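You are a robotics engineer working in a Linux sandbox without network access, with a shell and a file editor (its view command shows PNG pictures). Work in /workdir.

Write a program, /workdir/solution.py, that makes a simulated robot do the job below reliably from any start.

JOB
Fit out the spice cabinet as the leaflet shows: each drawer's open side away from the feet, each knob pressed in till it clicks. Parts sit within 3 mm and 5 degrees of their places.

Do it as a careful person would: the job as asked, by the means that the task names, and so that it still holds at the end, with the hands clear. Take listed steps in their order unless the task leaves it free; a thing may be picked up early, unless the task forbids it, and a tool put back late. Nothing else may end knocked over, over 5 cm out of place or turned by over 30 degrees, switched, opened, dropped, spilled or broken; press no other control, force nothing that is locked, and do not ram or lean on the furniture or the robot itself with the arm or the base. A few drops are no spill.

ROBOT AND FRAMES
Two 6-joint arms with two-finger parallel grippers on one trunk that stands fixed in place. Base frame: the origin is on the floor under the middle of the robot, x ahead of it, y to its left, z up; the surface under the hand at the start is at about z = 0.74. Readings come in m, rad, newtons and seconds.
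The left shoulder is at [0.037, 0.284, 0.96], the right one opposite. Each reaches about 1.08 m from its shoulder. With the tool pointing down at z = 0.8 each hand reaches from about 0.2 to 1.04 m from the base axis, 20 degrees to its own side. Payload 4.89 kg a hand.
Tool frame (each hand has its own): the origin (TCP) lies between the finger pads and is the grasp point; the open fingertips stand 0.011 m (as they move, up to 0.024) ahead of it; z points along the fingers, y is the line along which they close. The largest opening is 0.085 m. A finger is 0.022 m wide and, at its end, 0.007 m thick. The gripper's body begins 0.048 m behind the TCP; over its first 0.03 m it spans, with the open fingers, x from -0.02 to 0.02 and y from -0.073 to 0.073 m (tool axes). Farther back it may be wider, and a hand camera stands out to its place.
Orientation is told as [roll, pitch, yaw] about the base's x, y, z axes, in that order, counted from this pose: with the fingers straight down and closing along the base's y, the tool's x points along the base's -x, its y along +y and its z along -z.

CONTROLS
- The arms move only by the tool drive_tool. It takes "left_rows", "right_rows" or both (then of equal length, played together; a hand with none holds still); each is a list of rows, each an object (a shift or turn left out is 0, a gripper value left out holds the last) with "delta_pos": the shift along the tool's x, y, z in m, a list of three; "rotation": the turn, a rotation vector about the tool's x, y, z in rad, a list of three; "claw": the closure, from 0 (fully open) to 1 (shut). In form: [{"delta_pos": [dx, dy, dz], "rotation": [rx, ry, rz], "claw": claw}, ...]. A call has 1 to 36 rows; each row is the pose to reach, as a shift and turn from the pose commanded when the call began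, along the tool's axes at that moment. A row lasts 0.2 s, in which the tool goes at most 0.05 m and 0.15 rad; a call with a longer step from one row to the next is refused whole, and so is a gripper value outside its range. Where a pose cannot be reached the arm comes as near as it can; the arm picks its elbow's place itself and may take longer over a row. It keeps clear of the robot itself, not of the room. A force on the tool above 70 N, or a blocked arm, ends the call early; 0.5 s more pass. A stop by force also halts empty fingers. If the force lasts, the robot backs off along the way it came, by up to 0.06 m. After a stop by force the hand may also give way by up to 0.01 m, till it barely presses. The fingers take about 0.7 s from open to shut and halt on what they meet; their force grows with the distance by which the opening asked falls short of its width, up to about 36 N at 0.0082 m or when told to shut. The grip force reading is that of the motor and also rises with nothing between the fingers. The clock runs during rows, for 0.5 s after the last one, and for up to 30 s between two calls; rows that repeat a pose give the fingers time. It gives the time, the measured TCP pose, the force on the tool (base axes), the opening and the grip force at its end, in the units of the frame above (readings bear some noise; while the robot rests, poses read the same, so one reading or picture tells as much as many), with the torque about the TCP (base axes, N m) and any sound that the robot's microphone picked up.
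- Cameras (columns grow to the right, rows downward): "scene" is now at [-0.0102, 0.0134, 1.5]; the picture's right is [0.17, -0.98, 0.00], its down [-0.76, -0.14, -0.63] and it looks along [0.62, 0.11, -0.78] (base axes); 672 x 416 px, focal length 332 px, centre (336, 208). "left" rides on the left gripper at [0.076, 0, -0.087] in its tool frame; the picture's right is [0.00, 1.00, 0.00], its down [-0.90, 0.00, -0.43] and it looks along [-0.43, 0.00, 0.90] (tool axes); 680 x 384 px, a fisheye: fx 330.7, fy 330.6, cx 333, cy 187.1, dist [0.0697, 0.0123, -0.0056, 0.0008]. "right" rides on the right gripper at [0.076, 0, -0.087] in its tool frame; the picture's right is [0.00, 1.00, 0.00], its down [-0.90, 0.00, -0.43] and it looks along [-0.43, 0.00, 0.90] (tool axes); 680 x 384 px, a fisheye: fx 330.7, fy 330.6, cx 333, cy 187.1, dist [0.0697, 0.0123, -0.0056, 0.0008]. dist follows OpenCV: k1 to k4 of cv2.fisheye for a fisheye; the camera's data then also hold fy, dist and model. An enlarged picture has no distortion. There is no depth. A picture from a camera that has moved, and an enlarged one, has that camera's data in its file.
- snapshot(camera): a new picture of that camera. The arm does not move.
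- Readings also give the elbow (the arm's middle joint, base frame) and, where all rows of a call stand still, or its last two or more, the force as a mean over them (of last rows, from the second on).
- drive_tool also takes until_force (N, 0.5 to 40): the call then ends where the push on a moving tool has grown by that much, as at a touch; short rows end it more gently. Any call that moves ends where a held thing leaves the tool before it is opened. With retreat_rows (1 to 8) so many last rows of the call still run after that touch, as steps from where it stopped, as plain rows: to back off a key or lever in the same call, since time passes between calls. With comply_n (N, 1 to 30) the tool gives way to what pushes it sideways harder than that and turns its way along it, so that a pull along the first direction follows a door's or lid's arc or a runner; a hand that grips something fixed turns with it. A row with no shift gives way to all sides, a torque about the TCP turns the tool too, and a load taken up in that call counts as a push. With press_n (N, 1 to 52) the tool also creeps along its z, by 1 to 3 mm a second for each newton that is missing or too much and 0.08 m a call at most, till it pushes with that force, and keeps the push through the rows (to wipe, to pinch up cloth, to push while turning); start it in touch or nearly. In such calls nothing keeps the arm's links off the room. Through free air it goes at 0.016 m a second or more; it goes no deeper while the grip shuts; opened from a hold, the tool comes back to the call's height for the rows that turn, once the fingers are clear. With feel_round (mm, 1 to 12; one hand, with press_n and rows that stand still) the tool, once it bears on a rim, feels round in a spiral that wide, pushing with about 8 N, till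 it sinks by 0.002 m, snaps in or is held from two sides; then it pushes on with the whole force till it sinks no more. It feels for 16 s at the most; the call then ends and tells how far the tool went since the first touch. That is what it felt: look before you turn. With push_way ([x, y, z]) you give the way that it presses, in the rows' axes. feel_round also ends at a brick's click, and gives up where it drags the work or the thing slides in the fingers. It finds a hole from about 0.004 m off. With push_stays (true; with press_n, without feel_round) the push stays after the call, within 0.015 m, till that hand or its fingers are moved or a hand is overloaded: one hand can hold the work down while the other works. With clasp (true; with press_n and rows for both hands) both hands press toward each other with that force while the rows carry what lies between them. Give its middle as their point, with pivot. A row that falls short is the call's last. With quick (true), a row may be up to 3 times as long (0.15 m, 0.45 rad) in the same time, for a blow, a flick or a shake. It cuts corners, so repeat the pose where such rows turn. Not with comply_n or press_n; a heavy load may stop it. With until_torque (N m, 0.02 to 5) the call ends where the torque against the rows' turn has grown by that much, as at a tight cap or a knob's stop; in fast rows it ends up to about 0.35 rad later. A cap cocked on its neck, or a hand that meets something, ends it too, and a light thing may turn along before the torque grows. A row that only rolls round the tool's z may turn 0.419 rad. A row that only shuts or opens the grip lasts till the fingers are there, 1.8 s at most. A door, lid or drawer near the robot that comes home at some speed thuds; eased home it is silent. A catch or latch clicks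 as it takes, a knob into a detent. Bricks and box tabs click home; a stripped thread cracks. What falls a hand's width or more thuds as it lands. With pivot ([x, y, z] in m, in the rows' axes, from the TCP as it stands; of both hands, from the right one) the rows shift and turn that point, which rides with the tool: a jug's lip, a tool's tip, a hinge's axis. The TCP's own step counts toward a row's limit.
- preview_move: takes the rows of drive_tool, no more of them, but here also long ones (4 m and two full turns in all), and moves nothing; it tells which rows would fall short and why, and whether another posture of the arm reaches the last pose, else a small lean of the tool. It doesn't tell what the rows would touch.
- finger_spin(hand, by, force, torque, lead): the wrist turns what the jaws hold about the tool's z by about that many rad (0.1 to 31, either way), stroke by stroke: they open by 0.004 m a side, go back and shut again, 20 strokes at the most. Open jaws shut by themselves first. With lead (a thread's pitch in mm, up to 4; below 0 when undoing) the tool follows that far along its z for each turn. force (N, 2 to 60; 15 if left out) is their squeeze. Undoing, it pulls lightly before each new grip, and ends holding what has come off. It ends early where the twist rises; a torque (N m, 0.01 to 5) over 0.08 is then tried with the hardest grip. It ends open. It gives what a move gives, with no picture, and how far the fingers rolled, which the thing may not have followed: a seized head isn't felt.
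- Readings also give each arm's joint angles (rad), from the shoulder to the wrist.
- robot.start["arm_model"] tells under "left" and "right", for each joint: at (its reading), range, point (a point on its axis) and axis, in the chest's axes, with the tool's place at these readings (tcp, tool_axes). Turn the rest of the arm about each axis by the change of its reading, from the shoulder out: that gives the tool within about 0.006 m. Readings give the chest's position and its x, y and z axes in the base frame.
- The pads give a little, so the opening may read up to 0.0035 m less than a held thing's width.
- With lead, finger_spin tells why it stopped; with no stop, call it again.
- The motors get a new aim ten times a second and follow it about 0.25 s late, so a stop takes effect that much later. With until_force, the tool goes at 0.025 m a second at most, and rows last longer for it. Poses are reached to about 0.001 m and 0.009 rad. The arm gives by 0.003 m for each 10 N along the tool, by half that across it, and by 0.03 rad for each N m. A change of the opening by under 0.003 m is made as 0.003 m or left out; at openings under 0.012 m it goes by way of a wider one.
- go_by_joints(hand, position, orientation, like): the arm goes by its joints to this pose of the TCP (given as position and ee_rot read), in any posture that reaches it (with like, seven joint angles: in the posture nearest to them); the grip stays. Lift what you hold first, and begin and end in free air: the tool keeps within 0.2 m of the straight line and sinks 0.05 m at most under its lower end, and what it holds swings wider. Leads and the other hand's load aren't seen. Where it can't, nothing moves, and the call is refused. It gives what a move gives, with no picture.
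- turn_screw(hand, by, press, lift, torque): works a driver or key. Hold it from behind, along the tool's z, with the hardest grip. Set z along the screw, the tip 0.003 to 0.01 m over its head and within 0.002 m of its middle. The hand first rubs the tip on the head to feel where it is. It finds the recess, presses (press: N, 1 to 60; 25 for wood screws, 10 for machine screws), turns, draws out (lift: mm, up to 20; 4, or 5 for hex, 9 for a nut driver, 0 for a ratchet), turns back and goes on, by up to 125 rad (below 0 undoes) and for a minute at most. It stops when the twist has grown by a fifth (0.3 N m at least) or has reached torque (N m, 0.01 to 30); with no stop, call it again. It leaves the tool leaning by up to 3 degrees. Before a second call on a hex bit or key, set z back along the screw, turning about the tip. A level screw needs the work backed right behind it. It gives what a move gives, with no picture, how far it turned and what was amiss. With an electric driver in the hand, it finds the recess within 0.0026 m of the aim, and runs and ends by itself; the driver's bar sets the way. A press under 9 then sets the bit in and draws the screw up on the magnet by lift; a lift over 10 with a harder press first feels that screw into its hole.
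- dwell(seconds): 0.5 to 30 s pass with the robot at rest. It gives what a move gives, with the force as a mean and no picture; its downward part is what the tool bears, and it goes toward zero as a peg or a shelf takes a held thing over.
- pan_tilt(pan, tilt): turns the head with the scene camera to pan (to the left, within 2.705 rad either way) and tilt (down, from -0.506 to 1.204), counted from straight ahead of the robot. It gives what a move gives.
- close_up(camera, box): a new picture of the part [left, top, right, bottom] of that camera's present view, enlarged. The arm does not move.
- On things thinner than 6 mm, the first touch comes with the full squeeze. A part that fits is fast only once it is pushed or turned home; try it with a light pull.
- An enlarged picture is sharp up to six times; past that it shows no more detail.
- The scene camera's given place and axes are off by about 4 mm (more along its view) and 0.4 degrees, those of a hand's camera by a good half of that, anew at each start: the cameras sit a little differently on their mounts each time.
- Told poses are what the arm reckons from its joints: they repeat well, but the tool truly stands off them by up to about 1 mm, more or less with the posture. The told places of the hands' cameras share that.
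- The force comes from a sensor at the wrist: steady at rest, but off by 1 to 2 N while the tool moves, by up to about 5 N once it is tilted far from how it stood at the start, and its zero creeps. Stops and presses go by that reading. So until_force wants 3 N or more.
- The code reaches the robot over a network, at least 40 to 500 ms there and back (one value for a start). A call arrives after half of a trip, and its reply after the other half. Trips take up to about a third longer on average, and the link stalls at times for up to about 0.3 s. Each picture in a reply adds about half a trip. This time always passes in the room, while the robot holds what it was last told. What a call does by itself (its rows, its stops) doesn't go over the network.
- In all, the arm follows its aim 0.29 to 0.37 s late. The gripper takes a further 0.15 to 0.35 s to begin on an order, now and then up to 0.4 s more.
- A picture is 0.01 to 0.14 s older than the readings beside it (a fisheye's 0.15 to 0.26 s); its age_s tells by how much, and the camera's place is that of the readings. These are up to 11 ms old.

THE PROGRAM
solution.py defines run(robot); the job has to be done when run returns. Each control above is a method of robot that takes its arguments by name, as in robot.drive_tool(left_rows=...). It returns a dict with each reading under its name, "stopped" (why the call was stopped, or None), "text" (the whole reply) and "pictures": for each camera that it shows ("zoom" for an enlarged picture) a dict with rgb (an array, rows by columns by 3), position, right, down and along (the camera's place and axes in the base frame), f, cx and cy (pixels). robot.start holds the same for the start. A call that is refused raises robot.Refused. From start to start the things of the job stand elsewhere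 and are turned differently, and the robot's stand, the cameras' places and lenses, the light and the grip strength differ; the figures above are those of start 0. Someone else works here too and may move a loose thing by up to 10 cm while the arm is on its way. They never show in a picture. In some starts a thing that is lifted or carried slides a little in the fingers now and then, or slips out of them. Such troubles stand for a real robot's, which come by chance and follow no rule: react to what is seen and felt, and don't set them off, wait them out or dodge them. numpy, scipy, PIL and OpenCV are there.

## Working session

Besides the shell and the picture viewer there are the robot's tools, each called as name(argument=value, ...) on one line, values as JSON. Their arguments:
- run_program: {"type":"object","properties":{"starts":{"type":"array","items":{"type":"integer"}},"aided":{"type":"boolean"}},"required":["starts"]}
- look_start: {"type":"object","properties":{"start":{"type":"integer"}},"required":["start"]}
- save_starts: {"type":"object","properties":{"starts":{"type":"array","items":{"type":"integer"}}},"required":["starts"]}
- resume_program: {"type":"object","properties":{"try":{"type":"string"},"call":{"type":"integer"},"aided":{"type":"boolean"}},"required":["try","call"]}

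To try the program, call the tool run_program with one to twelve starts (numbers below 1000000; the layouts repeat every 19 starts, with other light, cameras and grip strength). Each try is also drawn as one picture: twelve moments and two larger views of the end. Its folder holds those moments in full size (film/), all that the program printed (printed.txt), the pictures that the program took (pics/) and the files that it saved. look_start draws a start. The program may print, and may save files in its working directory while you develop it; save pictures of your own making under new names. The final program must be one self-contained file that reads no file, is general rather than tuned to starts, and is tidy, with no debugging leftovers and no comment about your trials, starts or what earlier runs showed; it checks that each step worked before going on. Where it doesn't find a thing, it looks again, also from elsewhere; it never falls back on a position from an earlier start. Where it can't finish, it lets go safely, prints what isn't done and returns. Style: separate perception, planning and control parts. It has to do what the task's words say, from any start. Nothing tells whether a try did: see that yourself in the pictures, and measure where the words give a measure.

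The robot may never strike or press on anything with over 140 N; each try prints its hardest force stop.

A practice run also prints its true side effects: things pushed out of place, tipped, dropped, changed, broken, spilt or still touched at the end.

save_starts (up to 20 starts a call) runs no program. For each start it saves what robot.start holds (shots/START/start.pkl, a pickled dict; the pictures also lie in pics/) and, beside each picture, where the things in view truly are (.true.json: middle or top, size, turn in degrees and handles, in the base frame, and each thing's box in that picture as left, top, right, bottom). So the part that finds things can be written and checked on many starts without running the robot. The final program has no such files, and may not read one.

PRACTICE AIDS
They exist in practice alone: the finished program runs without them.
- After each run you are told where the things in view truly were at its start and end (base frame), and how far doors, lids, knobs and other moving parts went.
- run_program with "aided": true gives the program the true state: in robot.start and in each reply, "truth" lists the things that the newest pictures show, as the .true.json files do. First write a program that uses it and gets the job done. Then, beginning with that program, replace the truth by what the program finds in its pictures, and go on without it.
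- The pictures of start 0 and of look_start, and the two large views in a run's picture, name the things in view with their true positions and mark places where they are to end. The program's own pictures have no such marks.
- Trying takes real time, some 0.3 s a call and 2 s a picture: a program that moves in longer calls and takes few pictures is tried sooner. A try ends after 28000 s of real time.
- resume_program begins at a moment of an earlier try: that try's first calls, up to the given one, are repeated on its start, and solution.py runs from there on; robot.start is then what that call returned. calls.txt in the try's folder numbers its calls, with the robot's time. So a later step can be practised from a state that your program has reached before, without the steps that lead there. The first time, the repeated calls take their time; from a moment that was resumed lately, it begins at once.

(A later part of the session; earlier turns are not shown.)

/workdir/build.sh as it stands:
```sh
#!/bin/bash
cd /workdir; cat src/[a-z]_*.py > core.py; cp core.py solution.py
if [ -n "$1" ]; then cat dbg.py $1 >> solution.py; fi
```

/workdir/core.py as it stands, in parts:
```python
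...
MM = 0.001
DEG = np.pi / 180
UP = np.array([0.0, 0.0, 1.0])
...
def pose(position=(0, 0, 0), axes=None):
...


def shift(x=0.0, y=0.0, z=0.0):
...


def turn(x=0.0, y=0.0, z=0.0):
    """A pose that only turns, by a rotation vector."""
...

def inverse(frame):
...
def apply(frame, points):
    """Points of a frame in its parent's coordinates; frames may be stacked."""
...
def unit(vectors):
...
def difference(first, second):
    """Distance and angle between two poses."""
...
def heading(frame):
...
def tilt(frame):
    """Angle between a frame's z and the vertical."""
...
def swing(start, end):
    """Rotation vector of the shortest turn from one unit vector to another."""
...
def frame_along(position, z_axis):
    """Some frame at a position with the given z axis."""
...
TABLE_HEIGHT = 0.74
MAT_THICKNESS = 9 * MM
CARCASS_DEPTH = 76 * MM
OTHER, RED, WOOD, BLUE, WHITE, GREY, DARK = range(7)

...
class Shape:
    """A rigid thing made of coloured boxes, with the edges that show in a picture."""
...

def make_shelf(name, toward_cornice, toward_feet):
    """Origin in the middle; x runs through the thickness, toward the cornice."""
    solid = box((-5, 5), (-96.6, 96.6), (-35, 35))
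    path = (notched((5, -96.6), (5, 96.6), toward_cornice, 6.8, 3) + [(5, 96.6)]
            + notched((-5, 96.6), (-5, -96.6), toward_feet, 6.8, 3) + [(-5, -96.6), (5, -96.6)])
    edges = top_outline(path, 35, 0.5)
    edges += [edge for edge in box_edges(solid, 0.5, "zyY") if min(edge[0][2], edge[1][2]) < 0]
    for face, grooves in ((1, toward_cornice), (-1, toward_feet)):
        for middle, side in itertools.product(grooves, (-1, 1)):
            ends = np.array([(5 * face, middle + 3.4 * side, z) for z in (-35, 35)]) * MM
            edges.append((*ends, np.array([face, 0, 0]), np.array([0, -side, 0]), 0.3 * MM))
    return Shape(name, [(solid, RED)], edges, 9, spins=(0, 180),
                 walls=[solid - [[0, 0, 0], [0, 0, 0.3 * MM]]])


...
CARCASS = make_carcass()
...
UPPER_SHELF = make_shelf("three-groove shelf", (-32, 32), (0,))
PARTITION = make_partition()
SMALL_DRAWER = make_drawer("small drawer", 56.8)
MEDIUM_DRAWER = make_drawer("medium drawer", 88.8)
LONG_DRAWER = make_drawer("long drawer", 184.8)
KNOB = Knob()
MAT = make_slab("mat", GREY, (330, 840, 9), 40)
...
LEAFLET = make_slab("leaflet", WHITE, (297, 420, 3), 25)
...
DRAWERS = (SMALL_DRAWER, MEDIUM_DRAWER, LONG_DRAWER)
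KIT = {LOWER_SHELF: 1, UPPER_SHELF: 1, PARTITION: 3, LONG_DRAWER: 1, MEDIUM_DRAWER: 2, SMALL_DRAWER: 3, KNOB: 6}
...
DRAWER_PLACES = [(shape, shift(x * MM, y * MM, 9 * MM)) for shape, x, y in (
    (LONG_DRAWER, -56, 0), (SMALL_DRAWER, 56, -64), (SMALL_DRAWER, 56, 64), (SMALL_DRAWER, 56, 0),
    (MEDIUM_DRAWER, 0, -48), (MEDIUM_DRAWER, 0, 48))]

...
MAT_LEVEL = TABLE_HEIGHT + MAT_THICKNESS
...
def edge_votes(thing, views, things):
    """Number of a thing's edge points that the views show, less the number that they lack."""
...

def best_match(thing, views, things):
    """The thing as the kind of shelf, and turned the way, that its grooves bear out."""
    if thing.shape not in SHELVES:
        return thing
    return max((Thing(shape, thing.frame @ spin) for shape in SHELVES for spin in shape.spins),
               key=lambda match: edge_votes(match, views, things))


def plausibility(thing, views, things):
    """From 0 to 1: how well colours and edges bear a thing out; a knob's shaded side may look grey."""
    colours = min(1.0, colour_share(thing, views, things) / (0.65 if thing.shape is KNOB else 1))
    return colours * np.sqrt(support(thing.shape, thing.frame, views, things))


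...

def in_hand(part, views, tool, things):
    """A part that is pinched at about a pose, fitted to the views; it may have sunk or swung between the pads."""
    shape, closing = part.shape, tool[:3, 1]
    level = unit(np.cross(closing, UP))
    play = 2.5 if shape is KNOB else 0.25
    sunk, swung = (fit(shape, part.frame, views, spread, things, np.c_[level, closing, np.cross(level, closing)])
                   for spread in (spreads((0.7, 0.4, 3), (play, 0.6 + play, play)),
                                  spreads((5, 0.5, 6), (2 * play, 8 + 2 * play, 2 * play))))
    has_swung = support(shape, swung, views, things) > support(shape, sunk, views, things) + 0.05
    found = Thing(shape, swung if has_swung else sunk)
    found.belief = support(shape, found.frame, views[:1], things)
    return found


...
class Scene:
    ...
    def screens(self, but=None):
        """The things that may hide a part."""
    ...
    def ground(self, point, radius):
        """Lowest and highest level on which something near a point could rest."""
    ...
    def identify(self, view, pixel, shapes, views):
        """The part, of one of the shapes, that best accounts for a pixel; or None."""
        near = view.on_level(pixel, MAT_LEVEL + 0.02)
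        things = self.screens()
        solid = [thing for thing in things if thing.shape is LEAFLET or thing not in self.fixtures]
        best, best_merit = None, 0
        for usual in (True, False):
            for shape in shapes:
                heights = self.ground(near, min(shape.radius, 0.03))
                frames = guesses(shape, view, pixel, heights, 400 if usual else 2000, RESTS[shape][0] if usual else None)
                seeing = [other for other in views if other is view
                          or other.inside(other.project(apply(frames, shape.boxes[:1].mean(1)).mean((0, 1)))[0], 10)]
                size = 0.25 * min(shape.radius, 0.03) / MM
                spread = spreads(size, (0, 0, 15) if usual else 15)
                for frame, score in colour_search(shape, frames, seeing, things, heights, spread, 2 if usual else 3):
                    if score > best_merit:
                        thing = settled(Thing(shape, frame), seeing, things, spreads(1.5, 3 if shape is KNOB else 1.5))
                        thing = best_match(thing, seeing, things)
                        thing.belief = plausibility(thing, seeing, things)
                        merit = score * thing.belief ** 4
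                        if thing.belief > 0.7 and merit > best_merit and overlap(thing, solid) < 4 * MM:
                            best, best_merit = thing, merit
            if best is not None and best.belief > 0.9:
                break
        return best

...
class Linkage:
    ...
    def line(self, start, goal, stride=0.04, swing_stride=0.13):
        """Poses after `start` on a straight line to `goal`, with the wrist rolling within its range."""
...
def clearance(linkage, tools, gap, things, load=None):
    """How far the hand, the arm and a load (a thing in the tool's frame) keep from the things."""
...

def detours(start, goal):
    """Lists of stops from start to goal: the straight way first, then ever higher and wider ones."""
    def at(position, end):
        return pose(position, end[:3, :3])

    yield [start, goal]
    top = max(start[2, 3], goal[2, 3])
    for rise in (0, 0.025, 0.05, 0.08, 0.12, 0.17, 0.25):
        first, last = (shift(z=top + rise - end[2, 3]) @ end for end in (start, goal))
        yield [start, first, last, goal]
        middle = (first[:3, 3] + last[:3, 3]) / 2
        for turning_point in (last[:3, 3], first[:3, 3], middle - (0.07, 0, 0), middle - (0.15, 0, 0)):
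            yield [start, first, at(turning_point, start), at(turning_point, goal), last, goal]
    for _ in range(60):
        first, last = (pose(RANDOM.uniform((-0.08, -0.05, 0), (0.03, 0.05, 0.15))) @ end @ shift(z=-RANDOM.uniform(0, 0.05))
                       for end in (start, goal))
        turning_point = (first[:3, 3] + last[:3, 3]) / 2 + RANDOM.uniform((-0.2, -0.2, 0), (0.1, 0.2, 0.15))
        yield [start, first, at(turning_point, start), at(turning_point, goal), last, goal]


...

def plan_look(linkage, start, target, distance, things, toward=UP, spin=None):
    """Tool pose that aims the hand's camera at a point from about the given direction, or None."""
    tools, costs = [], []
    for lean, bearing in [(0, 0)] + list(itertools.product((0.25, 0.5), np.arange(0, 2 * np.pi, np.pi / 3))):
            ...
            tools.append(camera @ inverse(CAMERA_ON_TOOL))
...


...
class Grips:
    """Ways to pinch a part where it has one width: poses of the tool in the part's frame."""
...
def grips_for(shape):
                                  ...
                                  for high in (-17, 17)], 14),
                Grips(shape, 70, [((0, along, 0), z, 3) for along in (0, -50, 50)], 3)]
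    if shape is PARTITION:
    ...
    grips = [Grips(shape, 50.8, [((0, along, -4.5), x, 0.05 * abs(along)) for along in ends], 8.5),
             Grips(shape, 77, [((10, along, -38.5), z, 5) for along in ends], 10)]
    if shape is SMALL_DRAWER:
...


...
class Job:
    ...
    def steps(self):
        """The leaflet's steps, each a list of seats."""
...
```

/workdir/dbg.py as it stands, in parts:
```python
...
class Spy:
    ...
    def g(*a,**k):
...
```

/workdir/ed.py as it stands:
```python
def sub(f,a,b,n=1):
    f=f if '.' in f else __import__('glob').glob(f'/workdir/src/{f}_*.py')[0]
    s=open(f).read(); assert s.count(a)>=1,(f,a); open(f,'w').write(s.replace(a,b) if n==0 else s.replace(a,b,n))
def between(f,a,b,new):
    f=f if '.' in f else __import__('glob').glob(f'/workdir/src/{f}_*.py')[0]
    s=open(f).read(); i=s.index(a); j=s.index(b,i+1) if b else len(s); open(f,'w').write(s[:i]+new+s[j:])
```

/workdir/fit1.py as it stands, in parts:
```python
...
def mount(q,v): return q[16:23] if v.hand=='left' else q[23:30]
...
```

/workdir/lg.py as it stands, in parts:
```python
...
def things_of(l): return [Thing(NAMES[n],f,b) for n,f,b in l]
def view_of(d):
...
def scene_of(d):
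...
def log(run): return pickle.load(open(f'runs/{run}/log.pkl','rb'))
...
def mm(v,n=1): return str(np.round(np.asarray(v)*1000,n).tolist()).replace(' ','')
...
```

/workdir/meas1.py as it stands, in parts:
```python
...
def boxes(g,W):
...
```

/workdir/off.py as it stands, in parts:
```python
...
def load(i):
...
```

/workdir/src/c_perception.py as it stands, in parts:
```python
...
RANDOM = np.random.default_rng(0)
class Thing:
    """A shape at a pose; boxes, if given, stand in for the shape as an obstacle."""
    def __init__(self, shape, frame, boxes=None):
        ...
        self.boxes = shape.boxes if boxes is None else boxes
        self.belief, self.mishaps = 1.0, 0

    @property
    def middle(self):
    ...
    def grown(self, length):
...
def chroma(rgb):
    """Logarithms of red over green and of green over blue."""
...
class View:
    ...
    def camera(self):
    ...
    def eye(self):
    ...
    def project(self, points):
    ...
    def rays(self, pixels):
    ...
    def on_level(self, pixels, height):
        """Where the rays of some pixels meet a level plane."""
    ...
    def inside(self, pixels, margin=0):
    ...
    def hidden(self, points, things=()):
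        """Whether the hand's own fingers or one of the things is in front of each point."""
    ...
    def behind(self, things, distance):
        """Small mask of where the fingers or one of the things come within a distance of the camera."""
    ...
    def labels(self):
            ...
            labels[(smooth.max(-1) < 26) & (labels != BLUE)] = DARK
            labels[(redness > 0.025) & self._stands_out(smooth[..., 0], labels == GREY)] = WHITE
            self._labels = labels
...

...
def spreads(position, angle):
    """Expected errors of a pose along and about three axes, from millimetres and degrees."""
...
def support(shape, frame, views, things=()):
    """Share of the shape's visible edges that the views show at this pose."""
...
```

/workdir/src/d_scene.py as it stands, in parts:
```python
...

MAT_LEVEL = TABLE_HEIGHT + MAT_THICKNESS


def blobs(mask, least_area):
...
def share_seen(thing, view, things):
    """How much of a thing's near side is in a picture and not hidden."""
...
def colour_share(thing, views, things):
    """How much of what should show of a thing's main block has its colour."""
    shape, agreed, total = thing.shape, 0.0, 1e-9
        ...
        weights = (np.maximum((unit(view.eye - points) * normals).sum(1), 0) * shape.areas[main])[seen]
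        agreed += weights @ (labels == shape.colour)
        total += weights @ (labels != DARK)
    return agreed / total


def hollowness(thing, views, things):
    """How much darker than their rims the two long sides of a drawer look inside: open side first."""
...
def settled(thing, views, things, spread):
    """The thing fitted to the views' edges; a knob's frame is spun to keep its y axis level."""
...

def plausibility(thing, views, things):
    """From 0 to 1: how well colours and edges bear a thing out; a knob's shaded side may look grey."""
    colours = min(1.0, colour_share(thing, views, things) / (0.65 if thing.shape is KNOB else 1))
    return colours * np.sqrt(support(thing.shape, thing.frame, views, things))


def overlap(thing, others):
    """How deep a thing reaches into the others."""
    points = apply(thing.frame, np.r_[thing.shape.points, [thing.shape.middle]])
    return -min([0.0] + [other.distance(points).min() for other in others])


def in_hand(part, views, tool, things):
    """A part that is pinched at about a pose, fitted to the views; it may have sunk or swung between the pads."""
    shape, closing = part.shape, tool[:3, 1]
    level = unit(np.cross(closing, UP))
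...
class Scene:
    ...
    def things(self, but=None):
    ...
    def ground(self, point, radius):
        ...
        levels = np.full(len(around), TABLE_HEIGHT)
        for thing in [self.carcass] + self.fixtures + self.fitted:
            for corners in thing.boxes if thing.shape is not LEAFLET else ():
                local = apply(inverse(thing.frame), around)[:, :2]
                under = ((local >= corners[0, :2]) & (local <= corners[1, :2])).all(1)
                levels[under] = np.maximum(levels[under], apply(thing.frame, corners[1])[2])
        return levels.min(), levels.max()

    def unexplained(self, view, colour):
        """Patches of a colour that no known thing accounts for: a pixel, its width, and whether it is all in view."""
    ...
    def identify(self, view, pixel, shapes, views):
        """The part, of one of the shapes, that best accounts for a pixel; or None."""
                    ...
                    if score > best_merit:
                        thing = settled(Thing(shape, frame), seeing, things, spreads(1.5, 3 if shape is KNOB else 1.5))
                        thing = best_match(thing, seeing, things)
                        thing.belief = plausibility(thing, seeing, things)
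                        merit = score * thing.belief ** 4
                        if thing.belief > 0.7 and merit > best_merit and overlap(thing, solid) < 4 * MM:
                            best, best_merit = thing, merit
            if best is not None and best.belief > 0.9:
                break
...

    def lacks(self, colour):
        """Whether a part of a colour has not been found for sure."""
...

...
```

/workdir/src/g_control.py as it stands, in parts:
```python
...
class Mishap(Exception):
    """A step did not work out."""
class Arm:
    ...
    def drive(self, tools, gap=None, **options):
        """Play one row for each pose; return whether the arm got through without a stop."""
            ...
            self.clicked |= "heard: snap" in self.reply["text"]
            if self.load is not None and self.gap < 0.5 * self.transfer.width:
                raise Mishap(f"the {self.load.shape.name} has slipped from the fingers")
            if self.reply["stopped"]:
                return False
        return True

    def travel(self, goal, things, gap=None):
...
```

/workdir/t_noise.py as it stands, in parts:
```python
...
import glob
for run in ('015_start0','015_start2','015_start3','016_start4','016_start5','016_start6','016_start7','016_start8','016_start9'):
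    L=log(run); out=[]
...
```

```bash
cd /workdir; export OMP_NUM_THREADS=1; python - <<'E'
from ed import *
sub('b','''def make_shelf(name, toward_cornice, toward_feet):
    """Origin in the middle; x runs through the thickness, toward the cornice."""
''','''def make_shelf(name, toward_cornice, toward_feet):
    """Origin in the middle; x runs through the thickness, toward the cornice."""
''')
sub('b','''    return Shape(name, [(solid, RED)], edges, 9, spins=(0, 180),
                 walls=[solid - [[0, 0, 0], [0, 0, 0.3 * MM]]])
''','''    shelf = Shape(name, [(solid, RED)], edges, 9, spins=(0, 180), walls=[solid - [[0, 0, 0], [0, 0, 0.3 * MM]]])
    shelf.grooves = np.array([np.isin(GROOVE_PLACES, grooves) for grooves in (toward_cornice, toward_feet)])
    return shelf
''')
sub('b','''OTHER, RED,''','''GROOVE_PLACES = (-32, 0, 32)
OTHER, RED,''')
between('d','def best_match','def plausibility','''def groove_signs(thing, views, things):
    """For both faces of a shelf and each place of a groove: above 0 where one shows, below 0 where none does."""
    along, signs = np.arange(-56, 56.1, 0.5), np.zeros((2, len(GROOVE_PLACES)))
    zones = np.abs(along[2:-2] - np.array(GROOVE_PLACES)[:, None]) < 6
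    for (row, face), view in itertools.product(enumerate((1, -1)), views):
        if face * unit(apply(inverse(thing.frame), view.eye))[0] < 0.15:
            continue
        points = apply(thing.frame, np.stack(np.meshgrid(5 * face, along, np.linspace(-31, 31, 32)), -1)[:, 0] * MM)
        pixels = view.project(points)[0]
        seen = view.inside(pixels) & ~view.hidden(points, things)
        seen = seen[4:] & seen[:-4]
        shades = cv2.remap(view.contrast[..., 0], pixels.astype(np.float32), None, cv2.INTER_LINEAR)
        slopes = np.abs(((shades[4:] - shades[:-4]) * seen).sum(1)) / np.maximum(seen.sum(1), 1)
        clear = seen.sum(1) >= 8
        plain = slopes[clear & ~zones.any(0)]
        for column, zone in enumerate(zones):
            if clear[zone].all() and len(plain) > 30:
                signs[row, column] += np.clip(np.log(slopes[zone].max() / (3 * np.quantile(plain, 0.9) + 0.01)), -0.7, 0.7)
    return signs


def best_match(thing, views, things):
    """The thing as the kind of shelf, and turned the way, that its grooves bear out."""
    if thing.shape not in SHELVES:
        return thing
    signs = groove_signs(thing, views, things)
    matches = [(Thing(shape, thing.frame @ spin), (signs[::order] * shape.grooves).sum())
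               for shape in SHELVES for spin, order in zip(shape.spins, (1, -1))]
    return max(matches, key=lambda match: match[1] + 0.01 * edge_votes(match[0], views, things))[0]


''')
E
./build.sh x0.py
cat > t_gr.py <<'E'
from lg import *
RUNS=('015_start0','015_start2','015_start3','016_start4','016_start5','016_start6','016_start7','016_start8','016_start9')
for run in RUNS:
    k=0
    for e in log(run):
        if e['tag'] not in ('refine','in_hand'): continue
        t=things_of(e['things'])[0]
        if t.shape not in SHELVES: continue
        k+=1
        if k>4 and run!='016_start4': break
        S=scene_of(e['scene']); o=[x for x in S.screens() if difference(x.frame,t.frame)[0]>0.003]
        V=[view_of(d) for d in e['views']]
        m=best_match(t,V,o)
        print(run,e['tag'][:3],e['n'],t.shape.name[:3],'%.0f'%(heading(t.frame)/DEG),'tilt%.0f'%(tilt(t.frame)/DEG),mm(t.middle[:1],0),str(np.round(groove_signs(t,V,o),1).tolist()).replace(' ',''),'->',m.shape.name[:3],'%.0f'%(heading(m.frame)/DEG),'%.2f'%support(m.shape,m.frame,V,o))
E
python t_gr.py
```

```text
015_start0 ref 53 thr 1 tilt1 [625.0] [[-0.7,0.7,-0.7],[-0.7,-0.7,-0.7]] -> one 1 0.72
015_start0 ref 57 thr 1 tilt1 [685.0] [[0.7,-0.7,0.7],[-0.7,0.7,-0.7]] -> thr 1 0.71
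015_start0 ref 61 thr 1 tilt1 [625.0] [[-0.7,0.7,-0.6],[-0.7,-0.7,-0.7]] -> one 1 0.73
015_start0 ref 65 thr -179 tilt179 [625.0] [[-0.7,-0.7,-0.7],[-0.7,0.7,-0.7]] -> one 1 0.76
015_start2 ref 53 one 0 tilt0 [576.0] [[-0.7,0.7,-0.7],[-0.7,-0.7,-0.7]] -> one 0 0.83
015_start2 in_ 61 one -1 tilt1 [504.0] [[0.0,0.0,0.0],[-0.5,-0.7,-0.7]] -> one -1 0.92
015_start2 in_ 64 one 0 tilt0 [504.0] [[0.0,0.0,0.0],[-0.7,-0.7,-0.7]] -> one 0 0.92
015_start2 ref 90 thr 0 tilt0 [636.0] [[0.7,-0.6,0.7],[-0.7,0.7,-0.7]] -> thr 0 0.78
015_start3 ref 53 one -0 tilt1 [676.0] [[-0.7,0.7,-0.7],[-0.7,-0.7,-0.7]] -> one -0 0.80
015_start3 in_ 63 one 0 tilt1 [604.0] [[0.0,0.0,0.0],[-0.7,-0.7,-0.7]] -> one 0 0.91
015_start3 ref 85 thr -0 tilt0 [736.0] [[0.7,-0.7,0.7],[-0.7,0.7,-0.7]] -> thr -0 0.88
015_start3 in_ 93 thr 0 tilt1 [660.0] [[0.0,0.0,0.0],[-0.7,0.7,-0.7]] -> thr 0 0.96
016_start4 ref 53 one 1 tilt1 [676.0] [[-0.7,0.7,-0.7],[-0.7,-0.7,-0.7]] -> one 1 0.78
016_start4 ref 73 thr 90 tilt74 [643.0] [[0.0,0.0,0.0],[-1.4,1.4,-1.4]] -> thr 90 0.81
016_start4 ref 77 thr 1 tilt7 [740.0] [[0.7,-0.7,0.7],[-0.7,0.7,-0.7]] -> thr 1 0.70
016_start4 ref 81 one -179 tilt173 [739.0] [[-0.7,0.7,-0.7],[0.7,-0.7,0.7]] -> thr 1 0.63
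016_start4 in_ 92 one 1 tilt179 [603.0] [[0.0,0.0,0.0],[0.7,-0.7,0.7]] -> thr -179 0.88
016_start4 in_ 115 one 0 tilt163 [603.0] [[0.0,0.0,0.0],[0.7,-0.7,0.7]] -> thr -180 0.56
016_start4 in_ 119 one 1 tilt180 [602.0] [[0.0,0.0,0.0],[0.7,-0.7,0.7]] -> thr -179 0.90
016_start4 ref 148 thr 89 tilt75 [647.0] [[0.0,0.0,0.0],[-1.4,1.4,-1.4]] -> thr 89 0.83
016_start4 ref 152 thr 91 tilt76 [646.0] [[0.0,0.0,0.0],[-1.4,1.4,-1.4]] -> thr 91 0.79
016_start4 ref 156 thr 90 tilt75 [646.0] [[0.0,0.0,0.0],[-1.4,1.4,-1.4]] -> thr 90 0.87
016_start4 ref 160 thr 90 tilt75 [647.0] [[0.0,0.0,0.0],[-1.4,1.4,-1.4]] -> thr 90 0.87
016_start4 ref 164 thr 90 tilt75 [646.0] [[0.0,0.0,0.0],[-1.4,1.4,-1.4]] -> thr 90 0.86
016_start4 in_ 174 thr 0 tilt90 [701.0] [[0.0,0.0,0.0],[-0.7,0.7,-0.7]] -> one -180 0.92
016_start4 ref 184 one 180 tilt91 [699.0] [[-0.7,0.7,-0.7],[-0.7,-0.7,-0.7]] -> one 180 0.84
016_start4 ref 188 one 180 tilt91 [698.0] [[-0.7,0.7,-0.7],[-0.7,-0.7,-0.7]] -> one 180 0.61
016_start4 ref 192 one 180 tilt90 [698.0] [[-0.7,0.7,-0.7],[-0.7,-0.7,-0.7]] -> one 180 0.77
016_start4 ref 196 one 180 tilt90 [698.0] [[-0.7,0.7,-0.7],[-0.7,-0.7,-0.7]] -> one 180 0.74
016_start4 ref 200 one 180 tilt90 [698.0] [[-0.7,0.7,-0.7],[-0.7,-0.7,-0.7]] -> one 180 0.74
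016_start4 ref 204 one 180 tilt90 [698.0] [[-0.7,0.7,-0.7],[-0.7,-0.7,-0.7]] -> one 180 0.74
016_start4 ref 208 one 180 tilt89 [698.0] [[-0.7,0.7,-0.7],[-0.7,-0.7,-0.7]] -> one 180 0.64
016_start4 ref 212 one 180 tilt89 [698.0] [[-0.7,0.7,-0.7],[-0.7,-0.7,-0.7]] -> one 180 0.71
016_start4 in_ 228 one 1 tilt180 [604.0] [[0.0,0.0,0.0],[-0.7,-0.7,-0.7]] -> one 1 0.94
016_start4 in_ 289 one -0 tilt180 [602.0] [[0.0,0.0,0.0],[-0.7,-0.7,-0.7]] -> one -0 0.95
016_start4 in_ 352 one -0 tilt179 [602.0] [[0.0,0.0,0.0],[-0.7,-0.7,-0.7]] -> one -0 0.95
016_start4 in_ 410 one -0 tilt180 [603.0] [[0.0,0.0,0.0],[-0.7,-0.7,-0.7]] -> one -0 0.93
016_start4 in_ 475 one -0 tilt180 [604.0] [[0.0,0.0,0.0],[-0.7,-0.7,-0.7]] -> one -0 0.92
016_start4 in_ 539 one 135 tilt90 [702.0] [[0.0,0.0,0.0],[0.0,0.0,0.0]] -> one 135 0.89
016_start4 ref 555 one 136 tilt90 [702.0] [[-0.7,0.7,-0.7],[-0.7,-0.7,-0.7]] -> one 136 0.77
016_start4 ref 559 one 136 tilt90 [701.0] [[-0.7,0.7,-0.7],[-0.7,-0.7,-0.7]] -> one 136 0.69
016_start4 ref 563 one 136 tilt90 [701.0] [[-0.7,0.7,-0.7],[-0.7,-0.7,-0.7]] -> one 136 0.71
016_start4 ref 567 one 135 tilt90 [701.0] [[-0.7,0.7,-0.7],[-0.7,-0.7,-0.7]] -> one 135 0.67
016_start4 ref 571 one 136 tilt90 [701.0] [[-0.7,0.7,-0.7],[-0.7,-0.7,-0.7]] -> one 136 0.69
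016_start4 ref 575 one 135 tilt90 [701.0] [[-0.7,0.7,-0.7],[-0.7,-0.7,-0.7]] -> one 135 0.74
016_start4 ref 579 one 135 tilt90 [701.0] [[-0.7,0.7,-0.7],[-0.7,-0.7,-0.7]] -> one 135 0.78
016_start4 ref 583 one 136 tilt90 [701.0] [[-0.7,0.7,-0.7],[-0.7,-0.7,-0.7]] -> one 136 0.70
016_start5 ref 61 one 0 tilt0 [525.0] [[-0.7,0.7,-0.7],[-0.7,-0.7,-0.7]] -> one 0 0.81
016_start5 in_ 71 one 0 tilt0 [452.0] [[0.0,0.0,0.0],[-0.7,-0.7,-0.7]] -> one 0 0.96
016_start5 ref 101 thr 0 tilt0 [585.0] [[0.7,-0.5,0.7],[-0.7,0.7,-0.7]] -> thr 0 0.75
016_start5 in_ 111 thr 0 tilt1 [508.0] [[0.0,0.0,0.0],[-0.7,0.7,-0.7]] -> thr 0 0.92
016_start6 ref 53 thr 180 tilt0 [626.0] [[-0.7,-0.5,-0.7],[-0.7,0.7,-0.7]] -> one -0 0.74
016_start6 ref 57 thr -0 tilt0 [685.0] [[0.7,-0.7,0.7],[-0.7,0.7,-0.7]] -> thr -0 0.71
016_start6 ref 61 thr -0 tilt0 [685.0] [[0.7,-0.7,0.7],[-0.7,0.7,-0.7]] -> thr -0 0.69
016_start6 ref 65 thr 180 tilt0 [625.0] [[-0.7,-0.7,-0.7],[-0.7,0.7,-0.7]] -> one -0 0.74
016_start7 ref 53 thr 0 tilt1 [735.0] [[0.7,-0.7,0.7],[-0.7,0.7,-0.7]] -> thr 0 0.72
016_start7 ref 57 one 0 tilt0 [675.0] [[-0.7,0.7,-0.7],[-0.7,-0.7,-0.7]] -> one 0 0.78
016_start7 in_ 68 one 0 tilt1 [602.0] [[0.0,0.0,0.0],[-0.7,-0.7,-0.7]] -> one 0 0.90
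016_start7 ref 97 thr 0 tilt1 [735.0] [[0.7,-0.7,0.7],[-0.7,0.7,-0.7]] -> thr 0 0.75
016_start8 ref 53 thr 1 tilt1 [735.0] [[0.7,-0.7,0.7],[-0.7,0.7,-0.7]] -> thr 1 0.70
016_start8 ref 57 thr -179 tilt1 [676.0] [[-0.7,-0.7,-0.5],[-0.7,0.7,-0.7]] -> one 1 0.74
016_start8 ref 61 thr 1 tilt1 [735.0] [[0.7,-0.7,0.7],[-0.7,0.7,-0.7]] -> thr 1 0.72
016_start8 ref 65 thr 1 tilt0 [675.0] [[-0.7,0.6,-0.7],[-0.7,-0.7,-0.7]] -> one 1 0.73
016_start9 ref 57 one 0 tilt0 [526.0] [[-0.7,0.7,-0.7],[-0.7,-0.7,-0.7]] -> one 0 0.85
016_start9 in_ 67 one 0 tilt1 [454.0] [[0.0,0.0,0.0],[-0.6,-0.7,-0.7]] -> one 0 0.92
016_start9 ref 98 thr 0 tilt0 [585.0] [[0.7,-0.7,0.7],[-0.7,0.7,-0.7]] -> thr 0 0.71
016_start9 in_ 108 thr 1 tilt1 [508.0] [[0.0,0.0,0.0],[-0.7,0.7,-0.7]] -> one -179 0.95
```

```bash
cd /workdir; export OMP_NUM_THREADS=1; python - <<'E'
from ed import *
between('d','def best_match','def plausibility','''def best_match(thing, views, things):
    """The thing as the kind of shelf, and turned the way, that its grooves bear out; as it is, in case of doubt."""
    if thing.shape not in SHELVES:
        return thing
    signs = groove_signs(thing, views, things)
    best, best_merit = thing, (signs * thing.shape.grooves).sum() + 0.35
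    for shape, (spin, order) in itertools.product(SHELVES, ((0, 1), (np.pi, -1))):
        merit = (signs[::order] * shape.grooves).sum()
        if merit + 0.01 * (shape is thing.shape) > best_merit:
            best, best_merit = Thing(shape, thing.frame @ turn(z=spin)), merit + 0.01 * (shape is thing.shape)
    return best


''')
E
./build.sh x0.py
cat > t_wh.py <<'E'
from lg import *
import json,glob
RUNS=('015_start0','015_start2','015_start3','016_start4','016_start5','016_start6','016_start7','016_start8','016_start9')
def feats(v):
    smooth=cv2.GaussianBlur(v.rgb.astype(np.float32),(0,0),1.3)
    r,y=np.moveaxis(chroma(smooth)-v.mount.grey,-1,0)
    neutral=(v.labels==GREY)|(v.labels==WHITE); b=smooth[...,0]
    distance=(v.eye[2]-TABLE_HEIGHT)/max(0.5,-v.camera[2,2]); window=(int(0.07*v.focal/distance)|1,)*2
    w=np.where(neutral,1,0.15).astype(np.float32); val=np.where(neutral,np.maximum(b,0.6*v.mount.level),0.8*v.mount.level)
    return r,y,b*cv2.blur(w,window)/cv2.blur(val*w,window),neutral
for run in RUNS:
    L=log(run); K=[];M=[]
    es=[e for e in L if e['tag']=='updated'][:1]+[e for e in L if e['tag']=='refine' and e['things'][0][0]=='knob'][:6]
    for e in es:
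        S=scene_of(e['scene']); knobs=[t for t in S.loose+S.fitted if t.shape is KNOB]
        for d in e['views']:
            v=view_of(d); r,y,q,n=feats(v)
            inner=cv2.resize(v.behind([Thing(KNOB,t.frame,KNOB.cores[:1]) for t in knobs],2.0),tuple(v.size)).astype(bool)
            fing=cv2.dilate(cv2.resize(v.behind([],2.0),tuple(v.size)),np.ones((15,15))).astype(bool)
            outer=cv2.resize(v.behind([t.grown(0.008) for t in knobs]+[t.grown(0.01) for t in S.fixtures if t.shape is LEAFLET],2.0),tuple(v.size)).astype(bool)
            px=np.stack(np.meshgrid(np.arange(v.size[0]),np.arange(v.size[1])),-1); g=v.on_level(px,0.75)
            on=(g[...,0]>0.3)&(g[...,0]<0.9)&(abs(g[...,1])<0.6)
            F=np.stack([r,y,q],-1); K.append(F[inner&n&~fing][::5]); M.append(F[~outer&n&on&~fing][::50])
    K=np.concatenate(K);M=np.concatenate(M)
    rules={'old':lambda F:(F[:,0]>0.025)&(F[:,2]>1.25),'a':lambda F:(F[:,2]>1.15)&(F[:,0]+0.15*(F[:,2]-1.25)>0.025),'b':lambda F:(F[:,2]>1.1)&(F[:,0]+0.25*(F[:,2]-1.25)>0.015),'c':lambda F:(F[:,2]>1.25)&(F[:,0]>-0.01)}
    print(run,'knob',np.round(np.quantile(K,[.25,.5],axis=0),2).tolist(),'mat',np.round(np.quantile(M,[.5,.97],axis=0),2).tolist(),' '.join('%s %.2f/%.3f'%(k,f(K).mean(),f(M).mean()) for k,f in rules.items()))
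E
python t_wh.py
```

```text
015_start0 knob [[0.04, -0.0, 1.38], [0.05, 0.01, 1.75]] mat [[-0.0, -0.0, 0.99], [0.14, 0.16, 1.12]] old 0.75/0.003 a 0.84/0.006 b 0.84/0.010 c 0.80/0.003
015_start2 knob [[0.07, 0.03, 1.34], [0.07, 0.04, 1.68]] mat [[-0.01, -0.01, 1.01], [0.09, 0.12, 1.12]] old 0.79/0.001 a 0.83/0.002 b 0.84/0.004 c 0.79/0.001
015_start3 knob [[0.07, 0.02, 1.32], [0.08, 0.04, 1.63]] mat [[0.01, 0.0, 1.0], [0.14, 0.18, 1.14]] old 0.79/0.000 a 0.83/0.003 b 0.86/0.010 c 0.79/0.001
016_start4 knob [[0.06, 0.02, 1.4], [0.07, 0.03, 1.61]] mat [[0.0, 0.0, 1.0], [0.14, 0.18, 1.12]] old 0.86/0.005 a 0.89/0.008 b 0.90/0.014 c 0.86/0.005
016_start5 knob [[0.08, 0.05, 1.25], [0.08, 0.06, 1.58]] mat [[0.0, -0.0, 1.02], [0.09, 0.08, 1.15]] old 0.75/0.002 a 0.82/0.005 b 0.84/0.010 c 0.75/0.003
016_start6 knob [[0.09, 0.04, 1.52], [0.1, 0.05, 1.81]] mat [[0.01, -0.0, 1.02], [0.15, 0.17, 1.14]] old 0.88/0.003 a 0.91/0.012 b 0.92/0.024 c 0.88/0.003
016_start7 knob [[0.04, -0.01, 1.36], [0.06, 0.02, 1.65]] mat [[-0.01, -0.02, 1.02], [0.1, 0.14, 1.16]] old 0.74/0.002 a 0.85/0.006 b 0.87/0.010 c 0.81/0.003
016_start8 knob [[0.09, 0.06, 1.39], [0.1, 0.07, 1.71]] mat [[-0.01, -0.0, 1.0], [0.08, 0.05, 1.14]] old 0.82/0.001 a 0.86/0.002 b 0.88/0.005 c 0.82/0.001
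016_start9 knob [[0.07, 0.02, 1.52], [0.08, 0.03, 1.83]] mat [[-0.0, -0.0, 1.01], [0.1, 0.07, 1.14]] old 0.89/0.003 a 0.92/0.006 b 0.94/0.011 c 0.89/0.004
```

```bash
cd /workdir; export OMP_NUM_THREADS=1; python - <<'E'
from ed import *
# ---------- perception
sub('c','labels[(redness > 0.025) & self._stands_out','labels[(redness > -0.015) & self._stands_out')
sub('d','''        agreed += weights @ (labels == shape.colour)
''','''        agreed += weights @ ((labels == shape.colour) + 0.85 * (labels == GREY) * (shape is KNOB))
''')
sub('d','''    """How much of what should show of a thing's main block has its colour."""''','''    """How much of what should show of a thing's main block has its colour; a knob in shade looks grey."""''')
between('d','def plausibility','def overlap','''def plausibility(thing, views, things):
    """From 0 to 1: how well colours and edges bear a thing out."""
    return colour_share(thing, views, things) * np.sqrt(support(thing.shape, thing.frame, views, things))


def polished(thing, views, things, spread):
    """The thing fitted to the views, turned the way that they bear out best, with its plausibility."""
    spins = (0, np.pi / 2) if thing.shape is SMALL_DRAWER else (0,)
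    fits = [settled(Thing(thing.shape, thing.frame @ turn(z=spin)), views, things, spread * (1 + spin)) for spin in spins]
    best = best_match(max(fits, key=lambda match: edge_votes(match, views, things)), views, things)
    best.belief = plausibility(best, views, things)
    return best


''')
sub('d','''                        thing = settled(Thing(shape, frame), seeing, things, spreads(1.5, 3 if shape is KNOB else 1.5))
                        thing = best_match(thing, seeing, things)
                        thing.belief = plausibility(thing, seeing, things)
                        merit = score * thing.belief ** 4
                        if thing.belief > 0.7 and''','''                        thing = polished(Thing(shape, frame), seeing, things, spreads(1.5, 3 if shape is KNOB else 1.5))
                        merit = score * thing.belief ** 4
                        if thing.belief > LIKELY and''')
sub('d','best.belief > 0.9:','best.belief > SURE + 0.05:')
sub('d','''MAT_LEVEL = TABLE_HEIGHT + MAT_THICKNESS
''','''MAT_LEVEL = TABLE_HEIGHT + MAT_THICKNESS
LIKELY, SURE = 0.66, 0.78
''')
between('d','    def lacks(',None,'''    def lacks(self, shapes):
        """Whether a part of one of the shapes has not been found for sure."""
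        found = sum(thing.shape in shapes and thing.belief > SURE - 0.05 for thing in self.loose + self.fitted)
        return found < sum(KIT[shape] for shape in shapes)

    def recheck(self, views, near):
        """Fit anew the loose parts that the views don't bear out; take out and return those left in doubt."""
        doubtful = []
        for thing in list(self.loose):
            others = self.screens(thing)
            central = near is not None and np.linalg.norm(thing.middle - near) < 0.01
            seeing = [view for view in views if share_seen(thing, view, others) > (0.3 if central else 0.8)]
            if seeing and plausibility(thing, seeing, others) < (1 if central else SURE if thing.belief < SURE else 0.6):
                thing.become(polished(thing, seeing, others, spreads(3, 3)))
                if thing.belief < SURE:
                    self.loose.remove(thing)
                    doubtful.append(thing)
        return doubtful

    def add(self, thing):
        """Note a part that is likely there, unless a likelier one takes up its room."""
        if thing is not None and thing.belief > LIKELY:
            rivals = [other for other in self.loose if max(overlap(thing, [other]), overlap(other, [thing])) > 2.7 * MM]
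            if all(other.belief < thing.belief for other in rivals):
                self.loose = [other for other in self.loose if other not in rivals] + [thing]

    def update(self, views, near=None):
        """Check the loose parts that the views show, and add those that are lacking or lie near a point."""
        doubtful = self.recheck(views, near)
        for shapes in (DRAWERS, SHELVES + (PARTITION,), (KNOB,)):
            colour = shapes[0].colour
            seeds = [(whole, width, view, pixel) for view in views for pixel, width, whole in self.unexplained(view, colour)]
            for whole, _, view, pixel in sorted(seeds, key=lambda seed: seed[:2], reverse=True):
                close = near is not None and np.linalg.norm(view.on_level(pixel, near[2]) - near) < 0.09
                alike = [thing.grown(2 * MM) for thing in self.loose if thing.shape in shapes]
                if (close or self.lacks(shapes) and (whole or near is None)) and not view.hidden(
                        view.eye + 2 * view.rays([pixel]), alike)[0]:
                    self.add(self.identify(view, pixel, [shape for shape in shapes if shape is not UPPER_SHELF], views))
        for thing in doubtful:
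            self.add(thing)

    def refine(self, thing, views):
        """Fit a loose part closely, and turn a drawer's frame to its open side; return whether that is known."""
        others = self.screens(thing)
        thing.become(polished(thing, views, others, spreads(1.5, 2)))
        if thing.shape not in DRAWERS:
            return True
        ahead, behind = hollowness(thing, views, others)
        lead = (0.2 if ahead is None else ahead) - (0.2 if behind is None else behind)
        if lead < 0:
            thing.frame = thing.frame @ turn(z=np.pi)
        return abs(lead) > (0.25 if None not in (ahead, behind) else 0.15)
''')
sub('c','''        self.belief, self.mishaps = 1.0, 0
''','''        self.belief = 1.0

    def become(self, other):
        self.shape, self.frame, self.boxes, self.belief = other.shape, other.frame, other.boxes, other.belief
''')
sub('d','for thing in [self.carcass] + self.fixtures + self.fitted:\n            for corners','for thing in self.things():\n            for corners')
sub('d','''                levels[under] = np.maximum(levels[under], apply(thing.frame, corners[1])[2])''','''                levels[under] = np.maximum(levels[under], apply(thing.frame, corners[1])[2])''')
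E
grep -n "def ground" -A 12 src/d_scene.py
```

```text
266:    def ground(self, point, radius):
267-        """Lowest and highest level on which something near a point could rest."""
268-        around = point + np.array([(x, y, 0) for x in (-1, 0, 1) for y in (-1, 0, 1)]) * radius
269-        levels = np.full(len(around), TABLE_HEIGHT)
270-        for thing in self.things():
271-            for corners in thing.boxes if thing.shape is not LEAFLET else ():
272-                local = apply(inverse(thing.frame), around)[:, :2]
273-                under = ((local >= corners[0, :2]) & (local <= corners[1, :2])).all(1)
274-                levels[under] = np.maximum(levels[under], apply(thing.frame, corners[1])[2])
275-        return levels.min(), levels.max()
276-
277-    def unexplained(self, view, colour):
278-        """Patches of a colour that no known thing accounts for: a pixel, its width, and whether it is all in view."""
```

```bash
cd /workdir; export OMP_NUM_THREADS=1; python - <<'E'
from ed import *
between('d','    def ground(','    def unexplained','''    def ground(self, points, radius, things):
        """Lowest and highest level at which something near the points could rest on the table or the things."""
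        heights = np.arange(TABLE_HEIGHT, TABLE_HEIGHT + 0.1, MM)
        columns = np.array([[(*point[:2] + radius * np.array(step), height) for height in heights]
                            for point in points for step in itertools.product((-1, 0, 1), repeat=2)])
        solid = np.min([thing.distance(columns) for thing in things if thing.shape is not LEAFLET], axis=0) < 0.5 * MM
        levels = np.where(solid, heights, TABLE_HEIGHT).max(1)
        return levels.min(), levels.max()

''')
sub('d','''        near = view.on_level(pixel, MAT_LEVEL + 0.02)
        things = self.screens()
''','''        low, high = (view.on_level(pixel, MAT_LEVEL + height) for height in (0.02, 0.11))
        things = self.screens()
''')
sub('d','''                heights = self.ground(near, min(shape.radius, 0.03))
''','''                heights = self.ground([low] if usual else [low, high], min(shape.radius, 0.03),
                                      [thing for thing in self.things() if not usual or thing not in self.loose])
''')

sub('d','''def in_hand(''','''# ---- Finding a board by its straight edges, where colour does not set it off -----------

def straight_edges(view):
    """The straight edges in a picture, as pairs of end pixels."""
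    detector = cv2.createLineSegmentDetector(cv2.LSD_REFINE_STD, 0.7, 0.8, 0.9)
    pictures = (60 * (view.contrast[..., 0] - 2.2), 128 + 60 * cv2.GaussianBlur(view.contrast[..., 2], (0, 0), 1.2))
    found = [detector.detect(np.clip(picture, 0, 255).astype(np.uint8))[0] for picture in pictures]
    ends = np.concatenate([lines.reshape(-1, 2, 2) for lines in found if lines is not None] + [np.zeros((0, 2, 2))])
    return ends[np.linalg.norm(ends[:, 1] - ends[:, 0], axis=1) > 18]


class EdgeMap:
    """How near each pixel of a view is to a straight edge of each direction."""

    SECTORS = 12

    def __init__(self, view):
        self.view, self.ends = view, straight_edges(view)
        self.distances = np.full((self.SECTORS, *view.size[::-1]), 255, np.uint8)
        for ends, sector in zip(self.ends, self._sectors(self.ends[:, 1] - self.ends[:, 0])):
            for nearby in (np.floor(sector), np.ceil(sector)):
                cv2.line(self.distances[int(nearby) % self.SECTORS], *ends.round().astype(int).tolist(), 0)
        self.distances = np.array([cv2.distanceTransform(layer, cv2.DIST_L2, 3) for layer in self.distances])

    def _sectors(self, steps):
        return np.arctan2(steps[..., 1], steps[..., 0]) * self.SECTORS / np.pi

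    def merits(self, points, directions, tolerance):
        """From 0 to 1: how well an edge of the picture lies on each bit of an edge in the room."""
        pixels, depth = self.view.project(points)
        sectors = self._sectors(self.view.project(points + MM * directions)[0] - pixels).round().astype(int)
        column, row = np.moveaxis(np.clip(pixels + 0.5, 0, self.view.size - 1).astype(int), -1, 0)
        away = self.distances[sectors % self.SECTORS, row, column] * depth / self.view.focal
        return np.maximum(0, 1 - np.square(np.minimum(away / tolerance, 1))) * self.view.inside(pixels)


def edges_in_room(maps, things, count):
    """The longest straight edges that three views or more agree on and no known thing has, as pairs of ends."""
    found = []
    for first, second in itertools.permutations(maps, 2):
        rays, other_rays = first.view.rays(first.ends), second.view.rays(second.ends)
        planes, other_planes = (unit(np.cross(both[:, 0], both[:, 1])) for both in (rays, other_rays))
        index, other = np.nonzero(np.abs(planes @ other_planes.T) < 0.98)
        reach = ((other_planes[other] @ (second.view.eye - first.view.eye))[:, None]
                 / np.einsum("nej,nj->ne", rays[index], other_planes[other]))
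        ends = first.view.eye + reach[..., None] * rays[index]
        length = np.linalg.norm(ends[:, 1] - ends[:, 0], axis=1)
        found.append(ends[(np.abs(ends[..., 2] - TABLE_HEIGHT - 0.11) < 0.11).all(1) & (np.abs(length - 0.11) < 0.092)])
    ends = np.concatenate(found)
    spans = ends[:, 1:] - ends[:, :1]
    points = ends[:, :1] + spans * np.linspace(0.05, 0.95, 7)[:, None]
    shown = np.sort([edges.merits(points, unit(spans), 1.5 * MM).mean(1) for edges in maps], axis=0)
    ends, points, shown = ends[shown[-3] > 0.4], points[shown[-3] > 0.4], shown[:, shown[-3] > 0.4]
    free = np.median(np.min([thing.distance(points) for thing in things], axis=0), axis=1) > 2 * MM
    free &= np.sum([~edges.view.hidden(points[:, 3], things) for edges in maps], axis=0) >= 3
    merits = free * np.sqrt(np.linalg.norm(ends[:, 1] - ends[:, 0], axis=1)) * np.square(shown.sum(0))
    chosen = []
    for index in np.argsort(-merits)[:free.sum()]:
        if len(chosen) < count and all(np.linalg.norm(np.cross(
                ends[index] - start, unit(end - start)), axis=1).max() > 2 * MM for start, end in chosen):
            chosen.append(ends[index])
    return chosen


def poses_on_edge(shape, start, end):
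    """The poses of a board at which one of its edges covers a line."""
    half, length, frames = shape.boxes[0][1], np.linalg.norm(end - start), []
    rolls = np.tile(np.eye(4), (120, 1, 1))
    rolls[:, :3, :3] = Rotation.from_rotvec(np.outer(np.arange(120) * 3 * DEG, UP)).as_matrix()
    for axis, side in itertools.product(np.flatnonzero(2 * half > length - 4 * MM), (1, -1)):
        corner = half * np.roll((0, 1, side), axis)
        play = max(half[axis] - length / 2, 0)
        for slide in np.linspace(-play, play, 1 + int(play / (3 * MM))):
            frames.append(frame_along((start + end) / 2, end - start) @ rolls @ shift(z=slide)
                          @ turn(*swing(np.eye(3)[axis], UP)) @ pose(-corner))
    return np.concatenate(frames + [np.zeros((0, 4, 4))])


def edge_scores(shape, frames, maps):
    """How well the straight edges of some views bear out each of many poses of a board."""
    edges = shape.edges[np.linspace(0, len(shape.edges) - 1, 48).astype(int)]
    points = apply(frames, edges[:, :3])
    directions, first, second = (edges[:, column:column + 3] @ np.swapaxes(frames[:, :3, :3], 1, 2) for column in (3, 6, 9))
    scores = np.zeros(len(frames))
    for edge_map in maps:
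        sight = edge_map.view.eye - points
        seen = ((first * sight).sum(-1) > 0) | ((second * sight).sum(-1) > 0)
        scores += (edge_map.merits(points, directions, 4 * MM) * seen).sum(1)
    return scores


def trace_board(shape, maps, things):
    """The board that best accounts for the straight edges which no known thing has, or None."""
    views, screens = [edges.view for edges in maps], [thing for thing in things if thing.shape is not MAT]
    cores = np.array(list(itertools.product((-1, 0, 1), repeat=3))) * (shape.boxes[0][1] - 2.5 * MM)
    candidates = []
    for start, end in edges_in_room(maps, things, 16):
        frames = poses_on_edge(shape, start, end)
        for thing in things:
            frames = frames[thing.distance(apply(frames, cores)).min(1) > 0]
        frames = frames[apply(frames, cores)[..., 2].min(1) > TABLE_HEIGHT]
        if len(frames):
            scores = edge_scores(shape, frames, maps)
            candidates.append((scores.max(), frames[scores.argmax()]))
    boards = [polished(Thing(shape, frame), views, screens, spreads(2, 2))
              for _, frame in sorted(candidates, key=lambda candidate: -candidate[0])[:5]]
    return max((board for board in boards if board.belief > LIKELY and overlap(board, things) < 3 * MM),
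               key=lambda board: edge_votes(board, views, screens), default=None)


# ---- Keeping track ----------------------------------------------------------------------

def in_hand(''')
sub('d','''        for thing in doubtful:
            self.add(thing)
''','''        if len(views) >= 3 and self.lacks(SHELVES + (PARTITION,)):
            maps = [EdgeMap(view) for view in views]
            for shapes in (SHELVES, (PARTITION,)):
                if self.lacks(shapes):
                    self.add(trace_board(shapes[0], maps, [thing for thing in self.things() if thing.belief > SURE - 0.05]))
        for thing in doubtful:
            self.add(thing)
''')

# ---------- planning
between('f','def detours','def plan_look','''def low_ways(start, goal, back):
    """Lists of stops that keep a load near the mat, and back from the table's edge, till it has to rise."""
    for least_x, share, rise, over in itertools.product((back, 0), np.arange(0.9, 0.1, -0.1), (0, 0.025), (0, 0.016)):
        first, last = shift(z=rise) @ start, shift(z=over) @ goal
        x, y = (start + share * (goal - start))[:2, 3]
        foot, top = (pose((max(x, least_x), y, end[2, 3]), goal[:3, :3]) for end in (first, last))
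        yield [start, first, foot, top, last, goal]


def detours(start, goal):
    """Lists of stops from start to goal: the straight way first, then ever higher and wider ones."""
    def at(position, end):
        return pose(position, end[:3, :3])

    yield [start, goal]
    top = max(start[2, 3], goal[2, 3])
    for rise in (0, 0.012, 0.025, 0.05, 0.08, 0.12, 0.17, 0.25):
        first, last = (shift(z=top + rise - end[2, 3]) @ end for end in (start, goal))
        yield [start, first, last, goal]
        middle = (first[:3, 3] + last[:3, 3]) / 2
        for turning_point in (last[:3, 3], first[:3, 3], middle - (0.07, 0, 0), middle - (0.15, 0, 0)):
            yield [start, first, at(turning_point, start), at(turning_point, goal), last, goal]
    for _ in range(60):
        first, last = (pose(RANDOM.uniform((-0.08, -0.05, 0), (0.03, 0.05, 0.15))) @ end @ shift(z=-RANDOM.uniform(0, 0.05))
                       for end in (start, goal))
        turning_point = (first[:3, 3] + last[:3, 3]) / 2 + RANDOM.uniform((-0.2, -0.2, 0), (0.1, 0.2, 0.15))
        yield [start, first, at(turning_point, start), at(turning_point, goal), last, goal]


def plan_route(linkage, start, goal, gap, things, load=None):
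    """Poses along the lowest clear way from start to goal, or None."""
    ends = clearance(linkage, np.array([start, goal]), gap, things, load)
    ways = detours(start, goal)
    if load is not None and goal[2, 3] > start[2, 3] + 0.03:
        back = next(thing.frame[0, 3] for thing in things if thing.shape is CARCASS)
        ways = itertools.chain((stops for stops in low_ways(start, goal, back)
                                if clearance(linkage, np.array(stops[2:4]), gap, things, load).min() > 0.012), ways)
    best, best_shortfall = None, 4 * MM
    for stops in ways:
        legs = [(first, last) for first, last in zip(stops, stops[1:]) if max(difference(first, last)) > 1e-6]
        if not legs:
            return [goal]
        dense = np.concatenate([linkage.line(first, last, 0.01, 0.06) for first, last in legs])
        away = [np.linalg.norm(dense[:, :3, 3] - end[:3, 3], axis=1) for end in (start, goal)]
        wanted = np.minimum(0.016 if load is None else 0.013,
                            np.minimum(ends[0] + 0.3 * away[0], max(ends[1], 0) + 0.3 * away[1]) - MM)
        shortfall = (wanted - clearance(linkage, dense, gap, things, load)).max()
        if shortfall < best_shortfall:
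            best, best_shortfall = legs, shortfall
        if shortfall <= 0:
            break
    if best is None:
        return None
    stride = 0.045 if load is None else 0.03
    return [tool for first, last in best for tool in linkage.line(first, last, stride)]


''')
sub('f','''z, 3) for along in (0, -50, 50)], 3)]''','''z, 3 + abs(along) / 50) for along in (0, -40, 40, -75, 75)], 3)]''')
sub('f','''             Grips(shape, 77,''','''             Grips(shape, 50.8, [((0, along, -4.5), x, 4 + 0.05 * abs(along)) for along in ends], 3),
             Grips(shape, 44.8, [((0, along, -74.5), x, 2 + 0.05 * abs(along)) for along in ends], 10),
             Grips(shape, 77,''')
sub('b','''    (LONG_DRAWER, -56, 0), (SMALL_DRAWER, 56, -64), (SMALL_DRAWER, 56, 64), (SMALL_DRAWER, 56, 0),
    (MEDIUM_DRAWER, 0, -48), (MEDIUM_DRAWER, 0, 48))]''','''    (SMALL_DRAWER, 56, -64), (SMALL_DRAWER, 56, 64), (SMALL_DRAWER, 56, 0),
    (MEDIUM_DRAWER, 0, -48), (MEDIUM_DRAWER, 0, 48), (LONG_DRAWER, -56, 0))]''')

# ---------- control
sub('g','''            if self.load is not None and self.gap < 0.5 * self.transfer.width:
                raise Mishap(f"the {self.load.shape.name} has slipped from the fingers")
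            if self.reply["stopped"]:
                return False
        return True
''','''            let_slip = "left the tool" in (self.reply["stopped"] or "")
            if self.load is not None and (let_slip or self.gap < 0.5 * self.transfer.width):
                raise Mishap(f"the {self.load.shape.name} has slipped")
            if let_slip:
                return self.drive(tools[first + self.ROWS - 1:] or tools[-1:], gap, **options)
            if self.reply["stopped"]:
                return False
        return True
''')
E
grep -n "let_slip" -B3 -A3 src/g_control.py | head -5
```

```text
58-                rows[0]["claw"] = float(np.interp(gap, (0, 0.009, 0.0343, 0.0593, FULL_OPENING), (1, 0.9, 0.6, 0.3, 0)))
59-            self.reply = self.robot.drive_tool(**{self.hand + "_rows": rows[:36]}, **options)
60-            self.clicked |= "heard: snap" in self.reply["text"]
61:            let_slip = "left the tool" in (self.reply["stopped"] or "")
62:            if self.load is not None and (let_slip or self.gap < 0.5 * self.transfer.width):
```

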